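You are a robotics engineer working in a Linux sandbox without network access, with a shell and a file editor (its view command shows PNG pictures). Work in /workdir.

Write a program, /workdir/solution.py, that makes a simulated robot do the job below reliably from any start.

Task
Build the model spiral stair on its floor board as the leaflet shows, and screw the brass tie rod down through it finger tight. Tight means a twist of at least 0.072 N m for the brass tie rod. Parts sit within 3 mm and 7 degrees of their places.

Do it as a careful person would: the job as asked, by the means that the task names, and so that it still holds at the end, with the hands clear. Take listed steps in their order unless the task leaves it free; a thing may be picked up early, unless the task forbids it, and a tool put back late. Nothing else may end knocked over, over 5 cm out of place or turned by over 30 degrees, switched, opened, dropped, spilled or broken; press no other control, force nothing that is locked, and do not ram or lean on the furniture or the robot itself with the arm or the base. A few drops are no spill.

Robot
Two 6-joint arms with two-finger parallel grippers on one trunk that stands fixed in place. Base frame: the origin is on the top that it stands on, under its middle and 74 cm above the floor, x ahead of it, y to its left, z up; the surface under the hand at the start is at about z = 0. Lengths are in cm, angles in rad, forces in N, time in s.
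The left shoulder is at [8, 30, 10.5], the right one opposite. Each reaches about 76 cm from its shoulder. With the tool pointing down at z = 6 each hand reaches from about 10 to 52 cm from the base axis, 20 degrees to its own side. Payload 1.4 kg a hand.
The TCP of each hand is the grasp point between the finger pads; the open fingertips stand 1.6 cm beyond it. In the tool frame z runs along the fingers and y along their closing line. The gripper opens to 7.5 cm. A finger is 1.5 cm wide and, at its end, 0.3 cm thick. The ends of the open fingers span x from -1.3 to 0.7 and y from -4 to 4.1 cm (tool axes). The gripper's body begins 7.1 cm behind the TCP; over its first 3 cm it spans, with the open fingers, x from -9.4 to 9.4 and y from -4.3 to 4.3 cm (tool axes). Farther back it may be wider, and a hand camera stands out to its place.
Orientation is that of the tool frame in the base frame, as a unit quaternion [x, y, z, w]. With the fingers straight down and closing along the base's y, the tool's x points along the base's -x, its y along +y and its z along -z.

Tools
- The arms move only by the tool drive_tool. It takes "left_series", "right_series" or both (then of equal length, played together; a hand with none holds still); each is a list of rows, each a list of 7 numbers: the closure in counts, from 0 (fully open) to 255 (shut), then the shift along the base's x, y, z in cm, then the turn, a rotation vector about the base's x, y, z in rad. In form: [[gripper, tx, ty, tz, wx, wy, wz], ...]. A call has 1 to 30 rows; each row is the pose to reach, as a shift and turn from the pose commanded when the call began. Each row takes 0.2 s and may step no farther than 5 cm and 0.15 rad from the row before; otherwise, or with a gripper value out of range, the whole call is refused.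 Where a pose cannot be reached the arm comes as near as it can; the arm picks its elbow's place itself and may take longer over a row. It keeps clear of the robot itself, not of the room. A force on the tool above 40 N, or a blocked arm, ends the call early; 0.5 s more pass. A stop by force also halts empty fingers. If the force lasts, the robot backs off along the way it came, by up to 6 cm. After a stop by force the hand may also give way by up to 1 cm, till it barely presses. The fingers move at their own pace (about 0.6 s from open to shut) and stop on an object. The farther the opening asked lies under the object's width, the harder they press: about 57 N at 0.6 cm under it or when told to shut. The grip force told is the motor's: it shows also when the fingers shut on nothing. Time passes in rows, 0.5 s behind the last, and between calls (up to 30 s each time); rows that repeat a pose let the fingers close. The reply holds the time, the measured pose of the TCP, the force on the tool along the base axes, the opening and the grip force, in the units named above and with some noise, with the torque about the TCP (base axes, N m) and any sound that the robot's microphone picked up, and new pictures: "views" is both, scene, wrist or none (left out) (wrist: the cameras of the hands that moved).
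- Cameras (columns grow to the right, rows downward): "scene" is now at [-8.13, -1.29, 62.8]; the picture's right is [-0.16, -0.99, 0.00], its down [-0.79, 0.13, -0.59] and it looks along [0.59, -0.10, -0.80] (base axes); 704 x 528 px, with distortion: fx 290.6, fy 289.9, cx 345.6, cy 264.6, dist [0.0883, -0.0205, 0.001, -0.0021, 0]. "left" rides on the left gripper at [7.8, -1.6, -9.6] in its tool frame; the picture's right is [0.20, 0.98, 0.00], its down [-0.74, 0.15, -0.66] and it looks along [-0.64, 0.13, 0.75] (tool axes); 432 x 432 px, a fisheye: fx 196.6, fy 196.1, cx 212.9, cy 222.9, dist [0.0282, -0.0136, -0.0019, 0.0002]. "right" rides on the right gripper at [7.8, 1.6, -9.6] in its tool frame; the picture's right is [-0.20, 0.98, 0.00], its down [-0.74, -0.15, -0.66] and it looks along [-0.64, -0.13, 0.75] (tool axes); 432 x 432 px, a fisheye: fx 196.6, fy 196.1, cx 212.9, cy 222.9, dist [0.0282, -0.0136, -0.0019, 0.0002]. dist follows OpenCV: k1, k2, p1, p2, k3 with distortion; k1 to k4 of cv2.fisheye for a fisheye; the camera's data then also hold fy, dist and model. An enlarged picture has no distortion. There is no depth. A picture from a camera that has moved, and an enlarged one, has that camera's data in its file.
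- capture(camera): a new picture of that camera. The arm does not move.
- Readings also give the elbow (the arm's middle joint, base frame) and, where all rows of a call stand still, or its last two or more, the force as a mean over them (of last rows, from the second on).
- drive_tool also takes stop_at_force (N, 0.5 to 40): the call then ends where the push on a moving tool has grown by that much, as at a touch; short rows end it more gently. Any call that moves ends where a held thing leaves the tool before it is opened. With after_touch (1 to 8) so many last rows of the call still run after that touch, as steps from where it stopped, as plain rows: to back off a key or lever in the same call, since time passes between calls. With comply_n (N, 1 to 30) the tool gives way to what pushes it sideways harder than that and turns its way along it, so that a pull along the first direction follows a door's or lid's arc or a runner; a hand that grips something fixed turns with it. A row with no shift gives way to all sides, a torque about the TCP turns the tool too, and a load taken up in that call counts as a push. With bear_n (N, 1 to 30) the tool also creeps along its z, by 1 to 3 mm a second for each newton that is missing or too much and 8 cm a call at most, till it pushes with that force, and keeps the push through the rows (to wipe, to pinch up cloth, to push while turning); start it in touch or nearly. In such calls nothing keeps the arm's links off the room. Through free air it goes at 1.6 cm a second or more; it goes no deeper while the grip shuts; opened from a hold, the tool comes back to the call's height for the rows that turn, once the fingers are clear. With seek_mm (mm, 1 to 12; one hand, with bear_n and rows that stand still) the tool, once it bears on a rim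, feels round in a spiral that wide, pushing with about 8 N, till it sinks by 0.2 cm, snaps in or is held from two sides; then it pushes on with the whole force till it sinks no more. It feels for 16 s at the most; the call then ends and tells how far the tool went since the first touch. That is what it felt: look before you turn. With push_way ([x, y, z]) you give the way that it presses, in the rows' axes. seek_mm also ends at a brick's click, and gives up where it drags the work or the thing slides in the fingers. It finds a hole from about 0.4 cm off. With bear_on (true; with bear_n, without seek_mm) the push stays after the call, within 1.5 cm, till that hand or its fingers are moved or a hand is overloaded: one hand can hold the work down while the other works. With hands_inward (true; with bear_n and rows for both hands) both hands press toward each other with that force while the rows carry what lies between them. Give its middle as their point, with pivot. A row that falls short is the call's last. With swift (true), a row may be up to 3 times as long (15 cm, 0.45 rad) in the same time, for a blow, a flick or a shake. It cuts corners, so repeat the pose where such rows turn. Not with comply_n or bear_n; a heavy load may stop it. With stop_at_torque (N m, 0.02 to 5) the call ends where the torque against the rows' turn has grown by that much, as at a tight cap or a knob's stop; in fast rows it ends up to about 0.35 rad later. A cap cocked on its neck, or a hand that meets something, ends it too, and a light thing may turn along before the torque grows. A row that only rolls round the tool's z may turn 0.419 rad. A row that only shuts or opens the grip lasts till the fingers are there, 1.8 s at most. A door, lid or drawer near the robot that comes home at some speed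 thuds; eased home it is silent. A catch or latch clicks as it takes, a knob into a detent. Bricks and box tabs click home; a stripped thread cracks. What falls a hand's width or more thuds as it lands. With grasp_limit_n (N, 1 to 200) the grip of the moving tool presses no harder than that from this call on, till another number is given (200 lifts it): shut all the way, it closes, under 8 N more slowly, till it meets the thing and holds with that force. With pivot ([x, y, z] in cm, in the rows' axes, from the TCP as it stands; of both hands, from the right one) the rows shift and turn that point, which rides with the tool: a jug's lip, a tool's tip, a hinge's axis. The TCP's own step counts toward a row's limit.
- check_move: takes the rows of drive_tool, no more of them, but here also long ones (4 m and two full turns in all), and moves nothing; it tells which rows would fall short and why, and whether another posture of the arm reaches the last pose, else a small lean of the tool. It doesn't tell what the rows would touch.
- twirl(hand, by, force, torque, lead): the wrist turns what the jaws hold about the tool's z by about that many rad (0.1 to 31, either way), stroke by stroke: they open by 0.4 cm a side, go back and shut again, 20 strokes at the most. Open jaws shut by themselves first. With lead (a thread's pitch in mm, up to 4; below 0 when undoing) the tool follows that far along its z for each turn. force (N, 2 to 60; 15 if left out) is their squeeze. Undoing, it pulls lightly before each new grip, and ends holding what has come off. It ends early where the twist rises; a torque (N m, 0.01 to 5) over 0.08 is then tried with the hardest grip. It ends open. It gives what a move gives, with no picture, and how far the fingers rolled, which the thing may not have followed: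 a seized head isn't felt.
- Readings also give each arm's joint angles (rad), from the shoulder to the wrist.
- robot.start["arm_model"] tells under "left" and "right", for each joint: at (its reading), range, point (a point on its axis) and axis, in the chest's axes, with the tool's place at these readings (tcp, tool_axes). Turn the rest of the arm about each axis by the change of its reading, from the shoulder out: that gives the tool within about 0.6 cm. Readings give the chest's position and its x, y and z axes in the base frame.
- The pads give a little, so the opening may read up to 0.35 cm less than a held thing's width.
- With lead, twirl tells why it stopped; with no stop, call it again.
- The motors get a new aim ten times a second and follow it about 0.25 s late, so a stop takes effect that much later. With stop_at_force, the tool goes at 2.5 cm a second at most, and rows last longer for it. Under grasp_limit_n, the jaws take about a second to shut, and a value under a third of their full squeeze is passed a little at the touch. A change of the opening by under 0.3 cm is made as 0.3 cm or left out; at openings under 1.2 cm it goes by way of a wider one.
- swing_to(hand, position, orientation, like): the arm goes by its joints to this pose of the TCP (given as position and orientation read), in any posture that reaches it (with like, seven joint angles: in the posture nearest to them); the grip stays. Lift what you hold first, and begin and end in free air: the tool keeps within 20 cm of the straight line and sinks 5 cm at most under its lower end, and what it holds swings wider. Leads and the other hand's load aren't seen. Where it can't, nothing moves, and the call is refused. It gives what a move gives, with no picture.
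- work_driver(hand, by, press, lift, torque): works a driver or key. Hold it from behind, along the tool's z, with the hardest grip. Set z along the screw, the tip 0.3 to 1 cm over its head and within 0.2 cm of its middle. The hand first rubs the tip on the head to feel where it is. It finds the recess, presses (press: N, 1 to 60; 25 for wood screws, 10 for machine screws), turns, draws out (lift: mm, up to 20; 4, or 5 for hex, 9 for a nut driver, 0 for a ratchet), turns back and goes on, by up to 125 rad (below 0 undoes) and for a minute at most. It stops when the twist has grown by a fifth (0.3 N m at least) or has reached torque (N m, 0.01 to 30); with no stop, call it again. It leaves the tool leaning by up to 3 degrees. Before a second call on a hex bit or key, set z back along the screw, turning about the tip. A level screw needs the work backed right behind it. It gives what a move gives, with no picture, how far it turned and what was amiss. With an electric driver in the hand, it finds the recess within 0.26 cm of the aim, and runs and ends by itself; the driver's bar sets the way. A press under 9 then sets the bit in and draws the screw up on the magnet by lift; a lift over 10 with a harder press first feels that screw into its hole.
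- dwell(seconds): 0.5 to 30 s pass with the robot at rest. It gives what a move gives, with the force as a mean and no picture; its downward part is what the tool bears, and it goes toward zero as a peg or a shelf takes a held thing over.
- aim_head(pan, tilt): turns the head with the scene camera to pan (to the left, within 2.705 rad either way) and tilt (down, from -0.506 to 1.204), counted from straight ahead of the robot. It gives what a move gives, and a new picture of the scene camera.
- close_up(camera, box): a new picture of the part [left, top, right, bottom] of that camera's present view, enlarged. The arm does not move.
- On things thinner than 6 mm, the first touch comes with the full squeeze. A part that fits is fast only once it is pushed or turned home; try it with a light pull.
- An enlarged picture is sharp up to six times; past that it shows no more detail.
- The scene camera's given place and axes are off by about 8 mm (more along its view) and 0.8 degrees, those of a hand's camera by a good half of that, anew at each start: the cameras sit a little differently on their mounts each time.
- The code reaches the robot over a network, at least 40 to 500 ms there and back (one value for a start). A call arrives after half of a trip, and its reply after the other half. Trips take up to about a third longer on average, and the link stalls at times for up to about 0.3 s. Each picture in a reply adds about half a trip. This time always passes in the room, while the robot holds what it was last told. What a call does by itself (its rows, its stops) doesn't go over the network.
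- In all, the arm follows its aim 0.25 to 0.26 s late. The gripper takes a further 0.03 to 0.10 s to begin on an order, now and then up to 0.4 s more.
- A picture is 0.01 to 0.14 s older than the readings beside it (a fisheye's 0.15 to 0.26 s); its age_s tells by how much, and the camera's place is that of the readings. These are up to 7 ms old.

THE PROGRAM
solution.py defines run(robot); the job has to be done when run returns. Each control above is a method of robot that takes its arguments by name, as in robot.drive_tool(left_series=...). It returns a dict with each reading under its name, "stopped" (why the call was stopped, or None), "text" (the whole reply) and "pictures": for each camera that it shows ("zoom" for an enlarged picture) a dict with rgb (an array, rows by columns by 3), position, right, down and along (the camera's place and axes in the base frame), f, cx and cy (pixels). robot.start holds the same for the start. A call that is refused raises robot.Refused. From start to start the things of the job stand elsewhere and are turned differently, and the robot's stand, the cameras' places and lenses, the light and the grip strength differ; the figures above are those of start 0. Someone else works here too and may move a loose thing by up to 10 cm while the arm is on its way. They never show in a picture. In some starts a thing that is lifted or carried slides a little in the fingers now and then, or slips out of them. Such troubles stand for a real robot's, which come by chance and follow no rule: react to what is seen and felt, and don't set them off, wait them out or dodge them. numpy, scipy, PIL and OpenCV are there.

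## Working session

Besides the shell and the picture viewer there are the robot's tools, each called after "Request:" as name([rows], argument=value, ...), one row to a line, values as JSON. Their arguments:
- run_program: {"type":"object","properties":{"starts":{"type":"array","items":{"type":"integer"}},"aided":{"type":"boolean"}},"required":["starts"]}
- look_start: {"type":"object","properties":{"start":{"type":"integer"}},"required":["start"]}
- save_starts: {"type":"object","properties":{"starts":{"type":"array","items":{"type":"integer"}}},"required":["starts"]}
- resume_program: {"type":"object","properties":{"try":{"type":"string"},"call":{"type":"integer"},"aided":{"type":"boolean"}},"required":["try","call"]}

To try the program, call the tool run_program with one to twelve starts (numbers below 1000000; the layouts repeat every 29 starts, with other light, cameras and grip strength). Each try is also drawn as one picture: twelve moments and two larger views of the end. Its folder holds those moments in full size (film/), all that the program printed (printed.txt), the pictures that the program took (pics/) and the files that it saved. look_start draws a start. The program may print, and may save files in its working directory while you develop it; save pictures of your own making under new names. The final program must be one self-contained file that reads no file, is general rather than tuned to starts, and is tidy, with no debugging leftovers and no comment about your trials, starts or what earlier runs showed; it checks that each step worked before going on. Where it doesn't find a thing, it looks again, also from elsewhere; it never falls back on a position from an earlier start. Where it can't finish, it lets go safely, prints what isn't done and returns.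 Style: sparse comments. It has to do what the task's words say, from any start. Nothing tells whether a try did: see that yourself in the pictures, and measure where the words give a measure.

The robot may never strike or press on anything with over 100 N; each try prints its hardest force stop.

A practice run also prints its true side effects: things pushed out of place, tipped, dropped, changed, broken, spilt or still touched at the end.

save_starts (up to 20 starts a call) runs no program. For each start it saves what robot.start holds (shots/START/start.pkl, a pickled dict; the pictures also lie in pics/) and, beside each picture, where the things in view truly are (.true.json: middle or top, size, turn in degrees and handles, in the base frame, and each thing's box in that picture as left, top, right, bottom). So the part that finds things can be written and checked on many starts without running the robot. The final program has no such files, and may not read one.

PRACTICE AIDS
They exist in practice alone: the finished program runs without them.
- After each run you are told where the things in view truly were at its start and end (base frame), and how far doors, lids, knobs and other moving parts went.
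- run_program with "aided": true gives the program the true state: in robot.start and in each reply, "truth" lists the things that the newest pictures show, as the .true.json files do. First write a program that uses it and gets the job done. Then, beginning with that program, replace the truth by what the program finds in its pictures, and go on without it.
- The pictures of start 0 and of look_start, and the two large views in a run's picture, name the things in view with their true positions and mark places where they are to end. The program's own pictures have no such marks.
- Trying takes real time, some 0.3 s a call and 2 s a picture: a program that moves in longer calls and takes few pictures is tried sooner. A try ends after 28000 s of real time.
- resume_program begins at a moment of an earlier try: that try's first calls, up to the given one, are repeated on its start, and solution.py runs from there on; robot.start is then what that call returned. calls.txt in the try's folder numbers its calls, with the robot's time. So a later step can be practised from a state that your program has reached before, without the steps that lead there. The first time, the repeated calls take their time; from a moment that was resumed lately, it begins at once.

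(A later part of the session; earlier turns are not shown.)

```bash
cd /workdir; ls; wc -l src/*.py; ls runs | tail -30
```

```text
__pycache__
build.sh
dev
pics
runs
shots
solution.py
src
start0
   106 src/a_geom.py
   262 src/b_vis.py
   117 src/c_models.py
   107 src/c_search.py
   321 src/d_arm.py
   148 src/e_plan.py
   283 src/f_1world.py
   133 src/f_2moves.py
   298 src/f_3stack.py
   251 src/f_4rod.py
   123 src/f_5screw.py
    80 src/f_6job.py
    71 src/x_exp10.py
    68 src/x_exp11.py
    34 src/x_exp12.py
    26 src/x_exp13.py
    80 src/x_exp4.py
    21 src/x_exp5.py
    15 src/x_exp6.py
    40 src/x_exp7.py
    25 src/x_exp8.py
    27 src/x_exp9.py
     5 src/x_full.py
    91 src/z_dbg.py
  2732 total
015_start0
016_start0
017_start0
018_start0
019_start1
019_start3
020_start1
020_start2
020_start4
020_start5
021_start10
021_start11
021_start5
021_start6
021_start7
021_start8
021_start9
022_start11
023_start11
023_start29
023_start30
023_start31
023_start32
023_start33
023_start34
023_start35
023_start36
023_start39
023_start8
023_start9
```

```bash
cd /workdir; cat src/a_geom.py src/d_arm.py
```

```text
"""Builds the model spiral stair on its floor board and screws the tie rod down finger tight."""
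import contextlib
import copy
import functools
import itertools
import math

import cv2
import numpy as np
from scipy.optimize import linear_sum_assignment
from scipy.sparse.csgraph import dijkstra
from scipy.spatial import ConvexHull
from scipy.spatial.distance import cdist
from scipy.spatial.transform import Rotation

UP = np.array([0, 0, 1.0])


class Halted(Exception):
    """A step did not go as planned."""


class Barred(Halted):
    """A move can't be made; nothing has moved, and it is to be planned anew."""


# ---------------------------------------------------------------- poses

def unit(v):
    return v / np.linalg.norm(v, axis=-1, keepdims=True)


def wrap(a):
    return (a + np.pi) % (2 * np.pi) - np.pi


def rot(v):
    return cv2.Rodrigues(np.array(v, float))[0]


def rotvec(R):
    return Rotation.from_matrix(R).as_rotvec()


def about(axis, angle):
    """Turns about a coordinate axis, for one angle or an array of them."""
    c, s = np.cos(angle), np.sin(angle)
    i, j = (axis + 1) % 3, (axis + 2) % 3
    R = np.zeros(np.shape(angle) + (3, 3))
    R[..., axis, axis], R[..., i, i], R[..., j, j], R[..., i, j], R[..., j, i] = 1, c, c, -s, s
    return R


def rz(angle):
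    return about(2, angle)


def onto(a, b):
    """The least turn that takes direction a to direction b."""
    axis = np.cross(unit(a), unit(b))
    size = np.linalg.norm(axis)
    return rot(axis / max(size, 1e-12) * math.atan2(size, unit(a) @ unit(b)))


def ortho(R):
    u, _, vt = np.linalg.svd(R)
    return u @ vt


def pose(R=None, p=None):
    T = np.eye(4)
    if R is not None:
        T[:3, :3] = R
    if p is not None:
        T[:3, 3] = p
    return T


def inv(T):
    return pose(T[:3, :3].T, -T[:3, :3].T @ T[:3, 3])


def apply(T, points):
    return np.asarray(points, float) @ T[:3, :3].T + T[:3, 3]


def nudge(T, d):
    return pose(rot(d[3:]) @ T[:3, :3], T[:3, 3] + d[:3])


def raised(T, height):
    return pose(T[:3, :3], T[:3, 3] + height * UP)


def between(A, B):
    """Shift and turn that take pose A to pose B."""
    return np.r_[B[:3, 3] - A[:3, 3], rotvec(B[:3, :3] @ A[:3, :3].T)]


def heading(T):
    return math.atan2(T[1, 0] - T[0, 1], T[0, 0] + T[1, 1])


def tool_axes(yaw, tilt):
    """Fingers down and closing level, their tips swung out by tilt towards yaw."""
    return rz(yaw) @ about(1, -np.asarray(tilt)) @ np.diag([-1, 1, -1.0])
# ---------------------------------------------------------------- the arms

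OPEN = 3.3


class Chain:
    """Closed-form kinematics of one arm, for single poses or arrays of them."""
    USED = [0, 1, 3, 4, 5, 6]

    def __init__(self, model, chest):
        self.start = np.array(model['at'])[self.USED]
        self.lo, self.hi = np.array(model['range'])[self.USED].T
        points = np.array(model['point'])[self.USED] + chest
        axes = unit(np.array(model['axis'])[self.USED])
        tool = pose(ortho(np.array(model['tool_axes']).T), np.array(model['tcp']) + chest)
        for j in range(6):
            R = rot(-axes[j] * self.start[j])
            back = pose(R, points[j] - R @ points[j])
            points[j:], axes[j:], tool = apply(back, points[j:]), axes[j:] @ R.T, back @ tool
        self.sign = round(axes[0, 2])
        self.base = points[0] * [1, 1, 0]
        self.shoulder = (points[1] - self.base) * [1, 0, 1]
        self.upper, self.fore = np.diff(points[1:4], axis=0) * [1, 0, 1]
        self.neck = (points[4] - points[3]) * UP
        self.zero = np.round(tool[:3, :3])
        self.offset = self.zero.T @ (tool[:3, 3] - points[3] - self.neck) * [1, 0, 1]

    def links(self, q):
        """Tool poses, and the places of shoulder, elbow, wrist pitch joint and wrist centre."""
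        q = np.asarray(q, float)
        R = rz(self.sign * q[..., 0])
        joints = [self.base + R @ self.shoulder]
        for j, link in enumerate((self.upper, self.fore, self.neck)):
            R = R @ about(1, q[..., j + 1])
            joints.append(joints[-1] + R @ link)
        R = R @ about(0, self.sign * q[..., 4]) @ about(1, q[..., 5]) @ self.zero
        T = np.zeros(q.shape[:-1] + (4, 4))
        T[..., :3, :3], T[..., :3, 3], T[..., 3, 3] = R, joints[-1] + R @ self.offset, 1
        return T, np.stack(joints, -2)

    def fk(self, q):
        return self.links(q)[0]

    def jacobian(self, q, held=np.eye(4)):
        T = self.fk(q + np.vstack([np.zeros(6), np.eye(6) * 1e-5])) @ held
        spin = T[1:, :3, :3] @ T[0, :3, :3].T
        return np.c_[T[1:, :3, 3] - T[0, :3, 3], spin[:, 2, 1], spin[:, 0, 2], spin[:, 1, 0]].T * 1e5

    def ik(self, T):
        """Elbow-up joint angles; NaN beyond the arm's length."""
        wrist = T[..., :3, 3] - T[..., :3, :3] @ self.offset - self.base
        swing = np.arctan2(wrist[..., 1], wrist[..., 0])
        M = rz(-swing) @ T[..., :3, :3] @ self.zero.T * self.sign
        pitch = np.arctan2(M[..., 0, 1], M[..., 2, 1]) % (2 * np.pi)
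        x = np.hypot(wrist[..., 0], wrist[..., 1]) - self.shoulder[0] - self.neck[2] * np.sin(pitch)
        z = wrist[..., 2] - self.shoulder[2] - self.neck[2] * np.cos(pitch)
        a, b = np.linalg.norm(self.upper), np.linalg.norm(self.fore)
        with np.errstate(invalid='ignore'):
            bend = np.arccos((x * x + z * z - a * a - b * b) / (2 * a * b))
        lift = np.arctan2(x, z) - np.arctan2(b * np.sin(bend), a + b * np.cos(bend))
        elbow = bend - math.atan2(self.fore[0], self.fore[2])
        return np.stack([self.sign * swing, lift, elbow, pitch - lift - elbow,
                         np.arccos(np.clip(M[..., 1, 1] * self.sign, -1, 1)),
                         np.arctan2(M[..., 1, 0], -M[..., 1, 2])], -1)

    def spare(self, q):
        """How far the joints are from their limits and from a stretched elbow."""
        room = np.minimum(q - self.lo, self.hi - q).min(-1)
        return np.nan_to_num(np.minimum(room, q[..., 2] - 0.45), nan=-1.0)


class Link:
    """The robot, with its latest readings."""

    def __init__(self, robot):
        self.robot, self.now = robot, robot.start
        self.white = {camera: table_colour(picture['rgb']) for camera, picture in robot.start['pictures'].items()}

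    def call(self, name, **arguments):
        reply = getattr(self.robot, name)(**arguments)
        self.now = {**self.now, **reply}
        DBG.call(name, arguments, reply)  #D
        return reply

    def picture(self, camera, box=None):
        if box is None:
            picture = self.call('capture', camera=camera)['pictures'][camera]
        else:
            picture = self.call('close_up', camera=camera, box=[int(round(b)) for b in box])['pictures']['zoom']
        return View(picture, self.white[camera])


class Arm:
    FRICTION = np.array([11, 17, 17, 14, 11, 11]) / 1000
    SCATTER = np.array([1.5, 2.5, 2.5, 1.7, 1.2, 1.2]) / 1000
    WRIST = np.array([0, 0, 0, 1, 1, 1])
    SUBSETS = np.array(list(itertools.product([0, 1], repeat=6)), float)

    def __init__(self, link, side):
        self.link, self.side = link, side
        self.chain = Chain(link.now['arm_model'][side], np.array(link.now['chest position']))
        self.aim, self.astray = self.chain.start.copy(), True
        self.closure = 0
        self.slack = np.array([self.FRICTION, self.FRICTION])
        self.mount = np.eye(4)
        self.camera, self.acquainted = None, False
        self.postures, self.errors = np.zeros((0, 6)), np.zeros((0, 6))
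        self.barred = []
        out = np.sign(self.chain.base[1]) * 0.95
        self.parked = self.chain.ik(pose(tool_axes(out, 0.45), self.chain.base + polar(29, out, 25)))

    def read(self, name):
        return np.array(self.link.now[f'{self.side}_{name}'], float)

    @property
    def gap(self):
        return float(self.read('finger_gap'))

    @property
    def joints(self):
        """The coarse joint readings, sharpened by the finer reading of the tool's pose."""
        q = self.read('joint angles')[Chain.USED]
        told = pose(Rotation.from_quat(self.read('orientation')).as_matrix(), self.read('position'))
        weight = np.array([100, 100, 100, 1200, 1200, 1200.0])
        J = self.chain.jacobian(q) * weight[:, None]
        return q + np.linalg.solve(J.T @ J + 1500 ** 2 * np.eye(6), J.T @ (between(self.chain.fk(q), told) * weight))

    def error(self, q):
        """What the readings miss in these postures, as a shift and three wrist angles; near the last sighting, that rules."""
        if len(self.errors) == 0:
            return np.zeros(np.shape(q))
        apart = cdist(np.vstack([np.reshape(q, (-1, 6)), self.postures[-1]]), self.postures, 'sqeuclidean')
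        weight = 1 / np.square(0.15 + apart)
        mean = weight @ self.errors / weight.sum(1, keepdims=True)
        return (mean + np.exp(-apart[:, -1:] / 0.6) * (self.errors[-1] - mean[-1]))[:-1].reshape(np.shape(q))

    def links(self, q, error=None):
        error = self.error(q) if error is None else error
        T, joints = self.chain.links(q + error * self.WRIST)
        T[..., :3, 3] += error[..., :3]
        return T, joints + error[..., None, :3]

    @property
    def tool(self):
        return self.links(self.joints)[0]

    def solve(self, T):
        error = np.broadcast_to(self.error(self.joints), T.shape[:-2] + (6,))
        for _ in range(3):
            told = T.copy()
            told[..., :3, 3] -= error[..., :3]
            q = self.chain.ik(told) - error * self.WRIST
            error = self.error(np.nan_to_num(q))
        return q

    def jacobian(self, held=np.eye(4)):
        q = self.joints
        return self.chain.jacobian(q + self.error(q) * self.WRIST, held)

    def anchor(self, seen, known):
        """Notes the error of the readings, from a pose seen in the tool's frame whose true place is known."""
        q, true = self.joints, known @ inv(seen)
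        error, spin = self.error(q), self.jacobian()[3:, 3:]
        DBG.anchor(self, q, true)  #D
        for _ in range(3):
            error[3:] += np.linalg.solve(spin, between(self.links(q, error)[0], true)[3:])
        error[:3] += between(self.links(q, error)[0], true)[:3]
        apart = np.abs(self.postures - q).max(1)
        others = apart > np.maximum(0.2, 0.4 * np.linalg.norm((self.errors - error)[:, :3], axis=1))
        self.postures, self.errors = np.vstack([self.postures[others], q]), np.vstack([self.errors[others], error])

    def body(self):
        return gripper_model(round(self.gap, 1)), np.eye(4)

    def rows(self, qs):
        origin = self.chain.fk(self.aim)
        return {self.side + '_series': [[int(self.closure)] + between(origin, T).tolist() for T in self.chain.fk(qs)]}

    def send(self, qs, **options):
        for i in range(0, len(qs), 30):
            part = np.clip(qs[i:i + 30], self.chain.lo + 0.004, self.chain.hi - 0.004)
            reply = self.link.call('drive_tool', **self.rows(part), **options)
            self.aim = part[-1]
            trouble = reply.get('stopped') or 'out of reach' in reply['text'] and 'the arm fell short'
            if trouble:
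                self.aim, self.astray = self.joints, True
            if self.astray:
                self.reset_aim()
            if trouble:
                raise Halted(trouble)

    def reset_aim(self):
        """Rows count from the commanded pose, which a stop or a shortfall leaves unknown: commands it outright."""
        q = np.clip(self.aim, self.chain.lo + 0.01, self.chain.hi - 0.01)
        T = self.chain.fk(q)
        with contextlib.suppress(self.link.robot.Refused):
            self.link.call('swing_to', hand=self.side, position=T[:3, 3].tolist(), like=np.insert(q, 2, 0).tolist(),
                           orientation=Rotation.from_matrix(T[:3, :3]).as_quat().tolist())
            self.aim, self.astray = q, False

    def check(self, corners):
        """Asks whether the robot would let the arm pass through these postures; if not, plans keep away from the last."""
        corners = [self.aim] + list(corners)
        qs = np.vstack([np.linspace(a, b, 1 + min(5, 30 // len(corners)))[1:] for a, b in zip(corners, corners[1:])])
        text = self.link.call('check_move', **self.rows(qs))['text']
        if 'would meet' in text:
            DBG.say('check', text[:160].replace('\n', ' | '))  #D
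            self.barred.append(corners[-1])
            raise Barred('the robot is in its own way')

    def follow(self, qs, rest=True, **options):
        """Leads each joint along the path by its friction; with rest, the command then goes back to the path's end."""
        qs = np.array(qs)
        before = self.joints
        way, lead = np.zeros(6), []
        for step, whole in zip(np.diff(np.vstack([before, qs]), axis=0), qs - before):
            way = np.where(np.abs(step) > 1e-3 / len(qs), np.sign(step), way)
            lead.append(way * np.where(way > 0, self.slack[0], self.slack[1]))
        rows = qs + lead
        self.send(np.vstack([rows, rows[-1], rows[-1]] + [qs[-1]] * rest), **options)
        return way

    def path(self, corners, speed):
        """Rows through these joint angles, eased in and out."""
        corners = np.array(corners)
        dense = np.vstack([np.linspace(a, b, 12)[:-1] for a, b in zip(corners, corners[1:])] + [corners[-1]])
        T = self.chain.fk(dense)
        turn = np.linalg.norm(np.diff(T[:, :3, :3], axis=0), axis=(1, 2)) / math.sqrt(2)
        shift = np.linalg.norm(np.diff(T[:, :3, 3], axis=0), axis=1)
        length = np.r_[0, np.cumsum(np.maximum(shift / speed, turn / min(0.1, 0.04 * speed)) + 1e-9)]
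        count = int(math.ceil(length[-1] + min(2.0, length[-1])))
        pace = np.minimum(np.minimum(np.arange(1, count + 1), np.arange(count, 0, -1)), 3.0)
        at = np.cumsum(pace) / pace.sum() * length[-1]
        return np.stack([np.interp(at, length, column) for column in dense.T], 1)

    def line(self, goal, speed=2.0):
        start = self.tool
        d = between(start, goal)
        qs = self.solve(np.array([nudge(start, d * s) for s in np.linspace(0, 1, 7)[1:]]))
        if self.chain.spare(qs).min() < -0.005:
            raise Halted('out of reach')
        self.follow(self.path(np.vstack([self.joints, qs]), speed))

    def travel(self, corners, speed=3.5):
        corners = [self.joints] + list(corners)
        self.follow(np.vstack([self.path(leg, speed) for leg in zip(corners, corners[1:])]))

    def settle(self, goal, held=np.eye(4), near=(0.05, 0.05, 0.08), angle=0.014, rounds=5):
        """Creeps up on a pose of the tool, or of what it holds, with short pulses of as few joints as will do."""
        weight = 1 / np.r_[near, np.broadcast_to(angle, 3)]
        for _ in range(rounds):
            q = self.joints
            miss = between(self.tool @ held, goal) * weight
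            DBG.say('    settle', miss / weight * [10, 10, 10, 57, 57, 57], level=2)  #D
            if np.abs(miss).max() < 1:
                return
            J = self.jacobian(held) * weight[:, None]
            Js = J * self.SUBSETS[:, None]
            steps = np.linalg.solve(Js.transpose(0, 2, 1) @ Js + 400 * np.eye(6), (miss @ Js)[..., None])[..., 0]
            cost = np.square(miss - steps @ J.T).sum(1) + self.SUBSETS @ np.square(J * self.SCATTER).sum(0)
            step = steps[1 + cost[1:].argmin()]
            step[np.abs(step) < 1e-3] = 0
            self.pulse(q, step / max(1, np.abs(step).sum() / 0.08))

    def dip(self, held):
        """The joint step that lowers what is held by 1 cm with the shoulder alone, and the shift and turn it gives."""
        column = self.jacobian(held)[:, 1]
        return np.eye(6)[1] / -column[2], column / -column[2]

    def lower(self, held, depth):
        """Lowers (or raises) by the shoulder alone: friction keeps the other joints, and so the line, steady."""
        q, step = self.joints, self.dip(held)[0] * depth
        self.follow([q + step * share for share in (0.5, 1)])
        DBG.say('      lower', depth, step * 1000, 'got', (self.joints - q) * 1000, level=2)  #D

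    def pulse(self, q, step):
        way = self.follow([q + step])
        moved = (self.joints - q) * way
        DBG.say('      pulse', step * 1000, 'got', (self.joints - q) * 1000, 'slack', np.where(way > 0, self.slack[0], self.slack[1]) * np.abs(way) * 1000, level=2)  #D
        short = np.abs(step) - moved
        short = np.where(moved < 7e-4, np.maximum(short, 0.003), 0.6 * short)
        self.slack += np.array([way > 0, way < 0]) * np.clip(short, -0.006, 0.006)
        self.slack = np.clip(self.slack, 0.4 * self.FRICTION, 2 * self.FRICTION)

    def grip(self, gap, force=30):
        """Moves the fingers and waits till they are there, or hold something."""
        self.closure = int(np.clip(round(255 * (1 - gap / 7.5)), 0, 255))
        q = self.joints
        for _ in range(4):
            self.send([q] * 2, grasp_limit_n=force)
            if abs(self.gap - gap) < 0.25 or gap < self.gap and self.read('gripper_force') > 0.6 * force:
                break

    def look(self, points=None, margin=1.15):
        """A picture of the hand camera in the tool's frame, enlarged to take in these points of that frame."""
        box = None
        if points is not None:
            uv = self.camera.project(points)
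            middle = (uv.min(0) + uv.max(0)) / 2 - self.camera.c
            least = 36 * math.cos(min(np.linalg.norm(middle / self.camera.f), 0.95)) ** 2
            half = np.clip(np.ptp(uv, axis=0).max() * margin / 2, least, 130)
            while np.linalg.norm(np.abs(middle) + half) > 1.07 * self.camera.f[0]:
                middle *= 0.99
            middle = np.clip(middle + self.camera.c, half, self.camera.w - half)
            box = np.r_[middle - half, middle + half]
        view = self.link.picture(self.side, box)
        return view.moved(self.mount @ inv(self.chain.fk(self.joints)))

    def calibrate(self):
        """Finds where the camera really sits, from the fingers in its pictures."""
        self.camera = self.look()
        for gap, reach in ((None, 1.0), (OPEN, 0.2)):
            if gap is None:
                views = [self.camera]
            else:
                self.grip(gap)
                views = [self.look(), self.look(block([-3, 0.4], [-gap / 2 - 0.5, gap / 2 + 0.5], [-2, 1.6]))]
            F, share, _ = fit(*self.body(), views, (), reach, None, (1, 1, 1, 0.004, 0.004, 0.004))
            DBG.say('mount', self.side, between(np.eye(4), F) * [1, 1, 1, 57, 57, 57], share)  #D
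            if share > 0.5:
                self.mount, self.camera = inv(F) @ self.mount, self.camera.moved(inv(F))
```

```bash
cd /workdir; cat src/e_plan.py src/f_1world.py
```

```text
# ---------------------------------------------------------------- keeping clear

@functools.lru_cache(None)
def hand_shape(side, gap):
    """Six-sided blocks that hold the fingers, the gripper and its camera: their planes and their corners."""
    g, cam = gap / 2, 1.7 if side == 'right' else -1.7
    fingers = np.vstack([block([-0.7, 0.45], [-g - 0.25, g + 0.25], [1.6]), block([-6.5, 0.45], [-g - 2.4, g + 2.4], [-4.8])])
    pieces = [fingers, block([-8.5, 0.7], [-g - 2.5, g + 2.5], [-7, -4.6]), block([-9.4, 0.9], [-4.5, 4.5], [-10.1, -6.3]),
              block([-9, -1], [-4, 4], [-17, -10]), block([-1, 7], [cam / 2 - 1.3, cam / 2 + 1.3], [-14.5, -10]),
              block([6.4, 10], [cam - 1.7, cam + 1.7], [-12, -8.4])]
    solids = [Solid(points, HAND) for points in pieces]
    return np.vstack([s.normals for s in solids]), np.hstack([s.offsets for s in solids]), np.vstack(pieces)


def hand_distance(points, shape):
    outside = np.maximum(points @ shape[0].T - shape[1], 0)
    return np.sqrt(np.square(outside).reshape(len(points), len(shape[1]) // 6, 6).sum(2).min(1))


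def strung(a, b, radius):
    n = int(np.linalg.norm(np.subtract(b, a)) / (0.6 * radius)) + 2
    return np.c_[np.linspace(a, b, n), np.full(n, radius)]


class Room:
    """Obstacles as balls, over the table and in front of the leaning leaflets."""
    CLUTTER, RAILS, LEAFLET_SLOPE = 2.5, 6.5, 0.5

    def __init__(self, balls, back, bases):
        self.balls, self.back, self.bases = balls, back, bases

    def clearance(self, arm, qs, gap, load=None, low=False):
        """Least distance at each row of joint angles; with low, fingers and load may go down to the table."""
        T, joints = arm.links(np.atleast_2d(qs))
        R, p = T[:, :3, :3], T[:, :3, 3]
        shape = hand_shape(arm.side, round(gap, 1))
        corners = shape[2]
        if load is not None:
            corners = np.vstack([load[:, :3], corners])
        outer = corners @ R.transpose(0, 2, 1) + p[:, None]
        room = np.minimum(outer[:, -32 if low else 0:, 2].min(1) - (self.CLUTTER if low else self.RAILS),
                          (self.back + self.LEAFLET_SLOPE * outer[..., 2] - outer[..., 0]).min(1))

        span = np.linalg.norm(corners - [0, 0, -6], axis=1).max() + 4
        i, j = np.nonzero(cdist(p - 6 * R[:, :, 2], self.balls[:, :3]) - self.balls[:, 3] < span)
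        local = np.einsum('nk,nkl->nl', self.balls[j, :3] - p[i], R[i])
        distance = hand_distance(local, shape)
        if load is not None and len(local):
            distance = np.minimum(distance, cdist(local, load[:, :3]).min(1) - load[0, 3])
        np.minimum.at(room, i, distance - self.balls[j, 3])

        # The robot keeps its hand cameras wide of the arms' bases.
        lens = np.linspace([9.8, 2, -11.1], [10.5, 2, -5], 3) * [1, -np.sign(arm.chain.base[1]), 1] @ R.transpose(0, 2, 1) + p[:, None]
        lens[..., 2] = np.maximum(lens[..., 2] - 8.6, 0)
        room = np.minimum(room, (np.linalg.norm(lens[:, None] - self.bases[:, None], axis=3) - [7.4, 5.9, 4.4]).min((1, 2)))

        along = np.linspace(0, 1, 6)[:, None, None]
        upper = joints[:, 0] + along * (joints[:, 1] - joints[:, 0])
        own = np.einsum('snk,nkl->snl', upper - p, R).reshape(-1, 3)
        room = np.minimum(room, hand_distance(own, shape).reshape(6, -1).min(0) - 4.0)
        fore = np.vstack([joints[:, k] + along * (joints[:, k + 1] - joints[:, k]) for k in (1, 2)])
        tall = self.balls[self.balls[:, 2] + self.balls[:, 3] > fore[..., 2].min() - 10]
        if len(tall):
            room = np.minimum(room, (cdist(fore.reshape(-1, 3), tall[:, :3]) - tall[:, 3]).min(1).reshape(12, -1).min(0) - 4.2)
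        return np.minimum(room, 4.0)

    def route(self, arm, goal, gap, load=None):
        """Corners of a free path through joint space, or None."""
        start = arm.joints
        rng = np.random.default_rng(1)
        ends = np.array([start, goal])
        at_ends = self.clearance(arm, ends, gap, load)

        def apart(A, B):
            return (cdist(arm.chain.fk(A)[:, :3, 3], arm.chain.fk(B)[:, :3, 3]) + 12 * cdist(A, B, 'chebyshev'))

        def free(qs, margin):
            need = np.minimum(margin, (at_ends - 0.3 + 0.12 * apart(qs, ends)).min(1))
            return self.clearance(arm, qs, gap, load) >= need

        for margin, count in ((2.5, 0), (2.5, 250), (2.0, 600), (1.2, 900)):
            share = np.clip(rng.uniform(-0.5, 1.5, (count, 1)), 0, 1)
            T = arm.chain.fk(start + share * (goal - start))
            spread = rng.choice([3, 6, 12], count)[:, None]
            T[:, :3, 3] += np.c_[rng.normal(size=(count, 2)) * spread, rng.uniform(0, 14, count)]
            out = rz(np.arctan2(T[:, 1, 3] - arm.chain.base[1], T[:, 0, 3] - arm.chain.base[0]))
            T[:, :3, :3] = (out @ about(1, -rng.uniform(0, 0.5, count)) @ rz(rng.normal(size=count) * 0.3)
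                            @ out.transpose(0, 2, 1) @ T[:, :3, :3])
            vias = arm.chain.ik(T)
            vias = vias[arm.chain.spare(vias) > 0.06]
            nodes = np.vstack([ends, vias[free(vias, margin + 0.3)][:200] if len(vias) else vias])
            cost = apart(nodes, nodes) + 8
            checked = set()
            for _ in range(350):
                lengths, before = dijkstra(cost, indices=1, return_predecessors=True)
                if np.isinf(lengths[0]):
                    break
                way = [0]
                while way[-1] != 1:
                    way.append(before[way[-1]])
                for a, b in zip(way, way[1:]):
                    if (a, b) not in checked:
                        if not free(np.linspace(nodes[a], nodes[b], 2 + int(cost[a, b] / 2)), margin).all():
                            cost[a, b] = cost[b, a] = np.inf
                            break
                        checked.add((a, b))
                else:
                    return nodes[way[1:]]
        return None


# ---------------------------------------------------------------- grasps of a hub

class Grasps:
    """All ways to take a part by its hub: tool poses in the part's frame, each with a cost of its own."""

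    def __init__(self, kind):
        yaw, tilt = (a.ravel() for a in np.meshgrid(np.radians(np.arange(0, 360, 12)), np.linspace(-0.14, 0.7, 7)))
        middle, half = np.mean(kind.fan), np.ptp(kind.fan) / 2
        over_plate = np.abs(np.abs(wrap(yaw - middle)) - np.pi / 2) < half + 0.55
        R = tool_axes(yaw, tilt)
        corner = np.c_[-0.4 * np.cos(yaw), -0.4 * np.sin(yaw), np.where(over_plate, 0.6, 0.35)]
        T = np.array([pose(r, c - r @ [0.4, 0, 1.6]) for r, c in zip(R, corner)])
        railing = kind.balls[kind.balls[:, 2] > 0.8]
        railing = railing[np.hypot(railing[:, 0], railing[:, 1]) > 4, :3]
        room = np.array([min(hand_distance(apply(inv(raised(t, h)), railing), hand_shape(side, OPEN)).min()
                             for h in (0, 1.5, 3) for side in ('left', 'right')) for t in T])
        hidden = np.clip(np.abs(wrap(yaw + np.pi - middle + 0.25)) - 1.7, 0, 2)
        cost = 3 * np.abs(tilt - 0.42) + 6 * np.clip(0.27 - tilt, 0, 1) + 0.6 * over_plate + 0.9 * hidden + 1 / np.clip(room, 0.1, 2.5)
        self.poses, self.cost = T[room > 0.7], cost[room > 0.7]


GRASPS = {kind: Grasps(kind) for kind in (TREAD, LANDING)}


def effort(arm, room, stages, grasps):
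    """How awkward each grasp is while its part goes through these poses; infinite where it can't be done."""
    qs = arm.solve(np.array(stages)[:, None] @ grasps)
    spare = arm.chain.spare(qs).min(0)
    clear = np.zeros(len(grasps))
    ok = spare > 0.07
    for q in arm.barred:
        ok &= np.abs(qs - q).max(2).min(0) > 0.12
    if ok.any():
        clear[ok] = room.clearance(arm, qs[:, ok].reshape(-1, 6), OPEN, low=True).reshape(len(stages), -1).min(0)
    reach = np.linalg.norm(stages[0][:2, 3] - arm.chain.base[:2])
    cost = 0.25 / np.clip(spare, 0.01, 0.4) + 2 / np.clip(clear, 0.01, 3) + (max(reach - 34, 0) / 9) ** 2
    return np.where(ok & (clear > 0.2), cost, np.inf)
# ---------------------------------------------------------------- what stands where

HUB_BOX = block([-1.3, 2.5], [-1.3, 1.3], [0, RISE + SPIGOT])


class Thing:
    def __init__(self, kind, T, quality=0.0):
        self.kind, self.T, self.quality = kind, T, quality
        self.failures = 0

    @property
    def body(self):
        return self.kind.solids, self.T

    @property
    def balls(self):
        return carried(self.T, self.kind.balls)

    def distance(self, other):
        return np.linalg.norm(self.T[:2, 3] - other.T[:2, 3])


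class Hold:
    """A thing in a hand, with its pose L in the tool's frame."""

    def __init__(self, arm, thing, L):
        self.arm, self.thing, self.kind, self.L = arm, thing, thing.kind, L
        self.failures = 0


def upright(T, z=0.0):
    return pose(rz(heading(T)), [T[0, 3], T[1, 3], z])


def detect(kinds, view, hiding, low, high, most=7, solids=None):
    """Things of these kinds that the view shows between two corners of the table, the surest first."""
    maps, found = evidence(view, hiding), []
    for kind in kinds:
        for score, T in search(kind.pattern, view, maps, low, high, most=most):
            if score > 0.4:
                T, share, agree = fit(solids or kind.solids, T, [view], hiding, 1.0 if kind is BOARD else 0.5,
                                      sigma=(1, 1, 0.5, 0.03, 0.03, 0.2))
                DBG.say('   detect', kind.name, score, show(T), share, agree, level=2)  #D
                if share > 0.6 and agree > 30 and share + score > 1.25:
                    found.append(Thing(kind, T, share + score))
    found.sort(key=lambda f: -f.quality)
    return [f for i, f in enumerate(found) if all(f.distance(g) > 2.2 for g in found[:i])]


def kind_at(level):
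    return TREAD if level < TREADS else LANDING


def fit_rod(L, views, others, reach, **options):
    """Fits the rod from several places along its own axis, where its long edges give no hold."""
    fits = []
    for slide in np.linspace(-reach, reach, 1 + 2 * int(reach / 0.25)) if reach >= 0.25 else [0]:
        T = fit(ROD.solids, L @ pose(None, slide * UP), views, others, min(reach, 0.6), **options)[0]
        fits.append(fit(ROD.solids, T, views, others, 0.15, **options))
    return max(fits, key=lambda f: f[2])


class World:
    """The board, the stack on it (in the board's frame), the loose parts and the rod."""
    LOW, HIGH = np.array([0, -50]), np.array([54, 52])
    CELLS = np.array([[x, y, 0.5] for x in range(4, 54, 2) for y in range(-48, 52, 2)])

    def __init__(self, link):
        self.link = link
        self.arms = [Arm(link, side) for side in ('left', 'right')]
        self.board = self.rod = self.stand = self.leaflet = self.held = self.whole = None
        self.stack, self.parts = [], []
        self.back = 44.0
        self.unseen = np.ones(len(self.CELLS))
        self.scene_fix = np.eye(4)

    def stacked(self, levels=None):
        """The parts on the board; with levels, as they will stand when there are so many."""
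        poses = self.stack if levels is None else [seat(k) for k in range(levels)]
        return [Thing(kind_at(k), self.board.T @ T) for k, T in enumerate(poses)]

    def stair_model(self):
        return BOARD.solids + [s for k, T in enumerate(self.stack) for s in placed(kind_at(k).solids, T)]

    def fixed(self, levels=None):
        return [t for t in (self.board, self.rod, self.stand) if t] + (self.stacked(levels) if self.board else [])

    def things(self, skip=None):
        return [t for t in self.fixed() + self.parts if t is not skip]

    def missing(self, kind):
        return (TREADS if kind is TREAD else 1) - sum(t.kind is kind for t in self.things() + [self.held] if t)

    def load(self, arm):
        if self.held and self.held.arm is arm:
            return carried(self.held.L, self.held.kind.balls)
        return None

    def room(self, arm, things):
        """What this arm has to keep clear of, with the other one parked."""
        balls = [t.balls for t in things + [self.leaflet] if t]
        balls += [strung([0, 0, 3], [0, 0, 55], 3.3), np.c_[ring(3, 1.5, 10), np.full(10, 2)]]
        bases = np.array([a.chain.base for a in self.arms])
        for base in bases:
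            balls.append(strung(base + UP, base + 10.8 * UP, 5.2))
            balls += [strung(base + [x, -8.3, z], base + [x, 8.3, z], r) for x, z, r in ((-2, 0, 1.9), (2, 0, 1.9), (0, 2.7, 2.9))]
        other = self.arms[arm is self.arms[0]]
        T, joints = other.chain.links(other.parked)
        line = np.vstack([joints, apply(T, [[-4.4, 0, -7], [0, 0, -1]])])
        balls += [strung(a, b, 6.0) for a, b in zip(line, line[1:])] + [strung(*apply(T, [[0, 0, -12], [8, 0, -10]]), 3)]
        self.back = max([self.back] + [max(t.balls[:, 0].max() + 0.8, t.T[0, 3] + 5) for t in self.things()])
        return Room(np.vstack(balls), self.back, bases)

    def arm_bodies(self):
        bodies = []
        for arm in self.arms:
            T, joints = arm.links(arm.joints)
            line = np.vstack([arm.chain.base, joints, apply(T, [[-4.4, 0, -9]])])
            bodies += [([Solid(tube(a, b, 4.2), HAND) for a, b in zip(line, line[1:])], np.eye(4)), (arm.body()[0], T)]
        if self.held:
            bodies.append((self.held.kind.solids, self.held.arm.tool @ self.held.L))
        return bodies

    def scene(self, points=None):
        """A picture of the scene camera; with points, an enlarged one that takes them in."""
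        box = None
        if points is not None:
            uv, size = self.whole.project(points), np.array([self.whole.w, self.whole.h])
            half = size * np.clip((np.ptp(uv, axis=0) / size).max(), 1 / 6, 1) / 2
            middle = np.clip((uv.min(0) + uv.max(0)) / 2, half, size - half)
            box = np.r_[middle - half, middle + half]
        return self.link.picture('scene', box).moved(self.scene_fix)

    def pick_out(self, kind, hiding, solids=None):
        """One large thing anywhere on the table, from the scene camera."""
        for score, guess in search(kind.pattern, self.whole, evidence(self.whole, hiding), self.LOW, self.HIGH, cell=0.4, most=3):
            close = self.scene(apply(guess, block([-11, 11], [-11, 11], [0, 14])))
            for found in detect([kind], close, hiding, guess[:2, 3] - 3, guess[:2, 3] + 3, 1, solids):
                DBG.say(kind.name, show(found.T), found.quality)  #D
                DBG.draw('find', [close], [(solids or kind.solids, found.T)])  #D
                return found.T
        return None

    def find_board(self):
        self.whole = self.scene()
        T = self.pick_out(BOARD, self.arm_bodies(), self.stair_model())
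        if T is None and self.stack:
            T = self.pick_out(BOARD, self.arm_bodies())
        if T is not None:
            self.board = Thing(BOARD, upright(T))
            self.scene_fix, self.whole = raised(self.scene_fix, -T[2, 3]), self.whole.moved(pose(None, -T[2, 3] * UP))
        return T is not None

    def find_stack(self):
        """Looks which part is the topmost: the one that was to come next, the last one or the one before."""
        hiding, known = self.arm_bodies(), self.stack
        for level in range(min(len(known), TREADS), max(len(known) - 3, -1), -1):
            self.stack = known[:level]
            solids, place = kind_at(level).solids, self.board.T @ (known + [seat(level)])[level]
            view = self.scene(apply(place, block([-7, 7], [-7, 7], [-2, 6])))
            others = hiding + [(self.stair_model(), self.board.T)]
            T, share, agree = fit(solids, place, [view], others, 0.4, sigma=(1, 1, 1e-3, 0.003, 0.003, 0.1))
            miss = between(self.board.T @ seat(level), T)
            DBG.say('stack level', level, miss * U, share, agree)  #D
            DBG.draw('level', [view], [(solids, T)], others)  #D
            if share > 0.6 and agree > 60 and np.linalg.norm(miss[:3]) < 0.3 and np.abs(miss[3:]).max() < 0.12:
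                self.stack = [seat(k) @ pose(rz(miss[5] * (k + 1) / (level + 1))) for k in range(level + 1)]
                return True
        self.stack = known if len(known) > 1 else []
        return not self.stack

    def watch(self, guess, reach=0.5, box=HUB_BOX):
        """The scene camera's picture of the column's top and the landing's pose in it; None if it isn't seen."""
        view, hiding = self.scene(apply(guess, box)), self.arm_bodies()
        below = inv(self.stack[-1])
        model = LANDING.solids + [s for T in self.stack[-3:-1] for s in placed(TREAD.solids, below @ T)]
        T = fit(model, guess, [view], hiding, reach, sigma=(1, 1, 0.01, 0.05, 0.05, 0.05))[0]
        T, share, agree = fit(model, T, [view], hiding, 0.15, sigma=(1, 1, 0.01, 0.05, 0.05, 0.05))
        DBG.say('   watch', show(T), share, agree)  #D
        DBG.draw('watch', [view], [(model, T)], hiding)  #D
        return (view, T) if share > 0.6 and agree > 150 else None

    def rod_in_column(self, lowest, highest):
        """The height of the rod's tip, if it stands in the column between these."""
        seen = self.watch(self.board.T @ self.stack[-1], 0.8, block([-2, 2], [-2, 2], [-2, highest + 3]))
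        if seen is None:
            return None
        view, B = seen[0], seen[1] @ inv(self.stack[-1])
        hiding = self.arm_bodies() + [(self.stair_model(), B)]
        T, share, agree = fit_rod(B @ pose(None, (lowest + highest) / 2 * UP), [view], hiding, (highest - lowest) / 2,
                                  sigma=(0.05, 0.05, 1, 1e-3, 1e-3, 1e-3))
        DBG.say('rod in column', show(inv(B) @ T), share, agree)  #D
        DBG.draw('column', [view], [(ROD.solids, T)], hiding)  #D
        return (inv(B) @ T)[2, 3] if share > 0.5 and agree > 20 else None

    def find_rod(self):
        known, self.rod = self.threaded and self.rod.T[2, 3], None
        hiding = self.arm_bodies() + [(self.stair_model(), self.board.T)]
        if len(self.stack) > TREADS:
            height = self.rod_in_column(ROD_REST - 0.5, ROD_REST + 1) or known
            if height:
                self.rod = Thing(ROD, pose(None, self.board.T[:3, 3] + height * UP))
                return
        T = self.pick_out(RACK, hiding)
        if T is not None:
            self.rod, self.stand = Thing(ROD, upright(T, ROD_FOOT)), Thing(STAND, upright(T))

    @property
    def threaded(self):
        return self.rod is not None and self.rod.distance(self.board) < 2 and len(self.stack) > TREADS

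    def find_leaflet(self):
        maps = evidence(self.whole, self.arm_bodies() + [self.board.body])
        score, T = search(LEAFLET.pattern, self.whole, maps, (self.board.T[0, 3] + 9, -40), (66, 40), cell=0.5, turns=180, most=1)[0]
        DBG.say('leaflet', score, show(T))  #D
        if score > 0.5 and abs(heading(T)) < 0.6:
            self.leaflet, self.back = Thing(LEAFLET, T), max(self.back, T[0, 3] - 0.5)

    def find_parts(self):
        """Forgets the loose parts and finds them anew in enlarged pictures of the scene camera."""
        hiding = self.arm_bodies() + [t.body for t in self.fixed()]
        kinds = [TREAD, LANDING] if len(self.stack) < TREADS else [LANDING]
        found = []
        xs, ys = np.linspace(self.LOW[0], self.HIGH[0], 3), np.linspace(self.LOW[1], self.HIGH[1], 4)
        for (x0, x1), (y0, y1) in itertools.product(zip(xs, xs[1:]), zip(ys, ys[1:])):
            view = self.scene(block([x0 - 3, x1 + 3], [y0 - 3, y1 + 3], [0, 7]))
            found += detect(kinds, view, hiding, (x0 - 1, y0 - 1), (x1 + 1, y1 + 1))
        self.parts = []
        for f in sorted(found, key=lambda f: -f.quality):
            if all(f.distance(p) > 2.2 for p in self.parts) and self.missing(f.kind) > 0:
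                self.parts.append(Thing(f.kind, upright(f.T), f.quality))
        self.unseen = np.exp(-np.square(np.linalg.norm(self.CELLS - self.board.T[:3, 3], axis=1) / 30))
        self.unseen *= np.abs(apply(inv(self.board.T), self.CELLS)).max(1) > 9.5
        self.unseen *= 1 - 0.97 * self.shown(self.whole, hiding, self.CELLS)

    @staticmethod
    def shown(view, hiding, cells):
        """How well, from 0 to 1, the view would show a part at each of these places."""
        points = (cells[:, None] + np.vstack([np.zeros(3), ring(2.5, 0, 5)])).reshape(-1, 3)
        rays = points - view.eye
        free = view.inside(view.project(points), 6) & (rays @ view.T[:3, 2] > 0)
        free[free] = cast(hiding, view.eye, unit(rays[free]))[0] > np.linalg.norm(rays[free], axis=1) - 0.3
        sharp = np.clip((40 - np.linalg.norm(cells - view.eye, axis=1)) / 12, 0, 1) if view.fisheye else 1
        return free.reshape(len(cells), -1).mean(1) ** 3 * sharp

    def glance(self, arm, centre, span=14, target=None):
        """Looks at the table with a hand camera; corrects the arm by the parts known, and the parts by the picture."""
        local = arm.look()
        tool = arm.tool
        hiding = [(arm.body()[0], tool)] + [t.body for t in self.fixed()]
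        found = detect([TREAD, LANDING], local.moved(tool), hiding, centre - span, centre + span)
        pairs = [(p, f, p.T[:2, 3] - f.T[:2, 3]) for f in found for p in self.parts
                 if f.kind is p.kind and abs(wrap(heading(f.T) - heading(p.T))) < 0.17 and f.distance(p) < 3.2]
        if pairs:
            p, f, _ = max(pairs, key=lambda a: sum(np.linalg.norm(a[2] - b[2]) < 1.2 for b in pairs)
                          + 0.5 * (a[0] is target) - 0.01 * np.linalg.norm(a[1].T[:3, 3] - tool[:3, 3]))
            DBG.say('glance innovation', between(f.T, p.T) * U, len(found), len(pairs))  #D
            arm.anchor(inv(tool) @ f.T, p.T)
        view, seen = local.moved(arm.tool), []
        for f in found:
            T = arm.tool @ inv(tool) @ f.T
            T[:3, 3] = view.eye + (T[:3, 3] - view.eye) * view.eye[2] / (view.eye[2] - T[2, 3])
            f.T = upright(T)
            same = [p for p in self.parts if p not in seen and p.distance(f) < 2.5]
            if not same and self.missing(f.kind) <= 0:
                same = [p for p in self.parts if p not in seen and p.kind is f.kind and p.distance(f) < 14
                        and all(p.distance(g) > 2.5 for g in found)]
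            if same:
                part = min(same, key=f.distance)
                sure = f.quality > 1.5 and (part.distance(f) > 3 or np.linalg.norm(f.T[:3, 3] - view.eye) < 24)
                if (sure or part is target) and (part.kind is f.kind or f.quality > part.quality):
                    if part.distance(f) > 0.8:  #D
                        DBG.say('part moved', show(part.T), show(f.T))  #D
                    part.kind, part.T = f.kind, f.T
                    seen.append(part)
            elif self.missing(f.kind) > 0 and f.quality > 1.4:
                DBG.say('new part', f.kind.name, show(f.T), f.quality)  #D
                self.parts.append(f)
                seen.append(f)
        DBG.draw('glance', [view], [p.body for p in seen], [(arm.body()[0], arm.tool)])  #D
        near = np.abs(self.CELLS[:, :2] - centre).max(1) < span
        self.unseen[near] *= 1 - 0.9 * self.shown(view, hiding, self.CELLS[near])
        return seen
```

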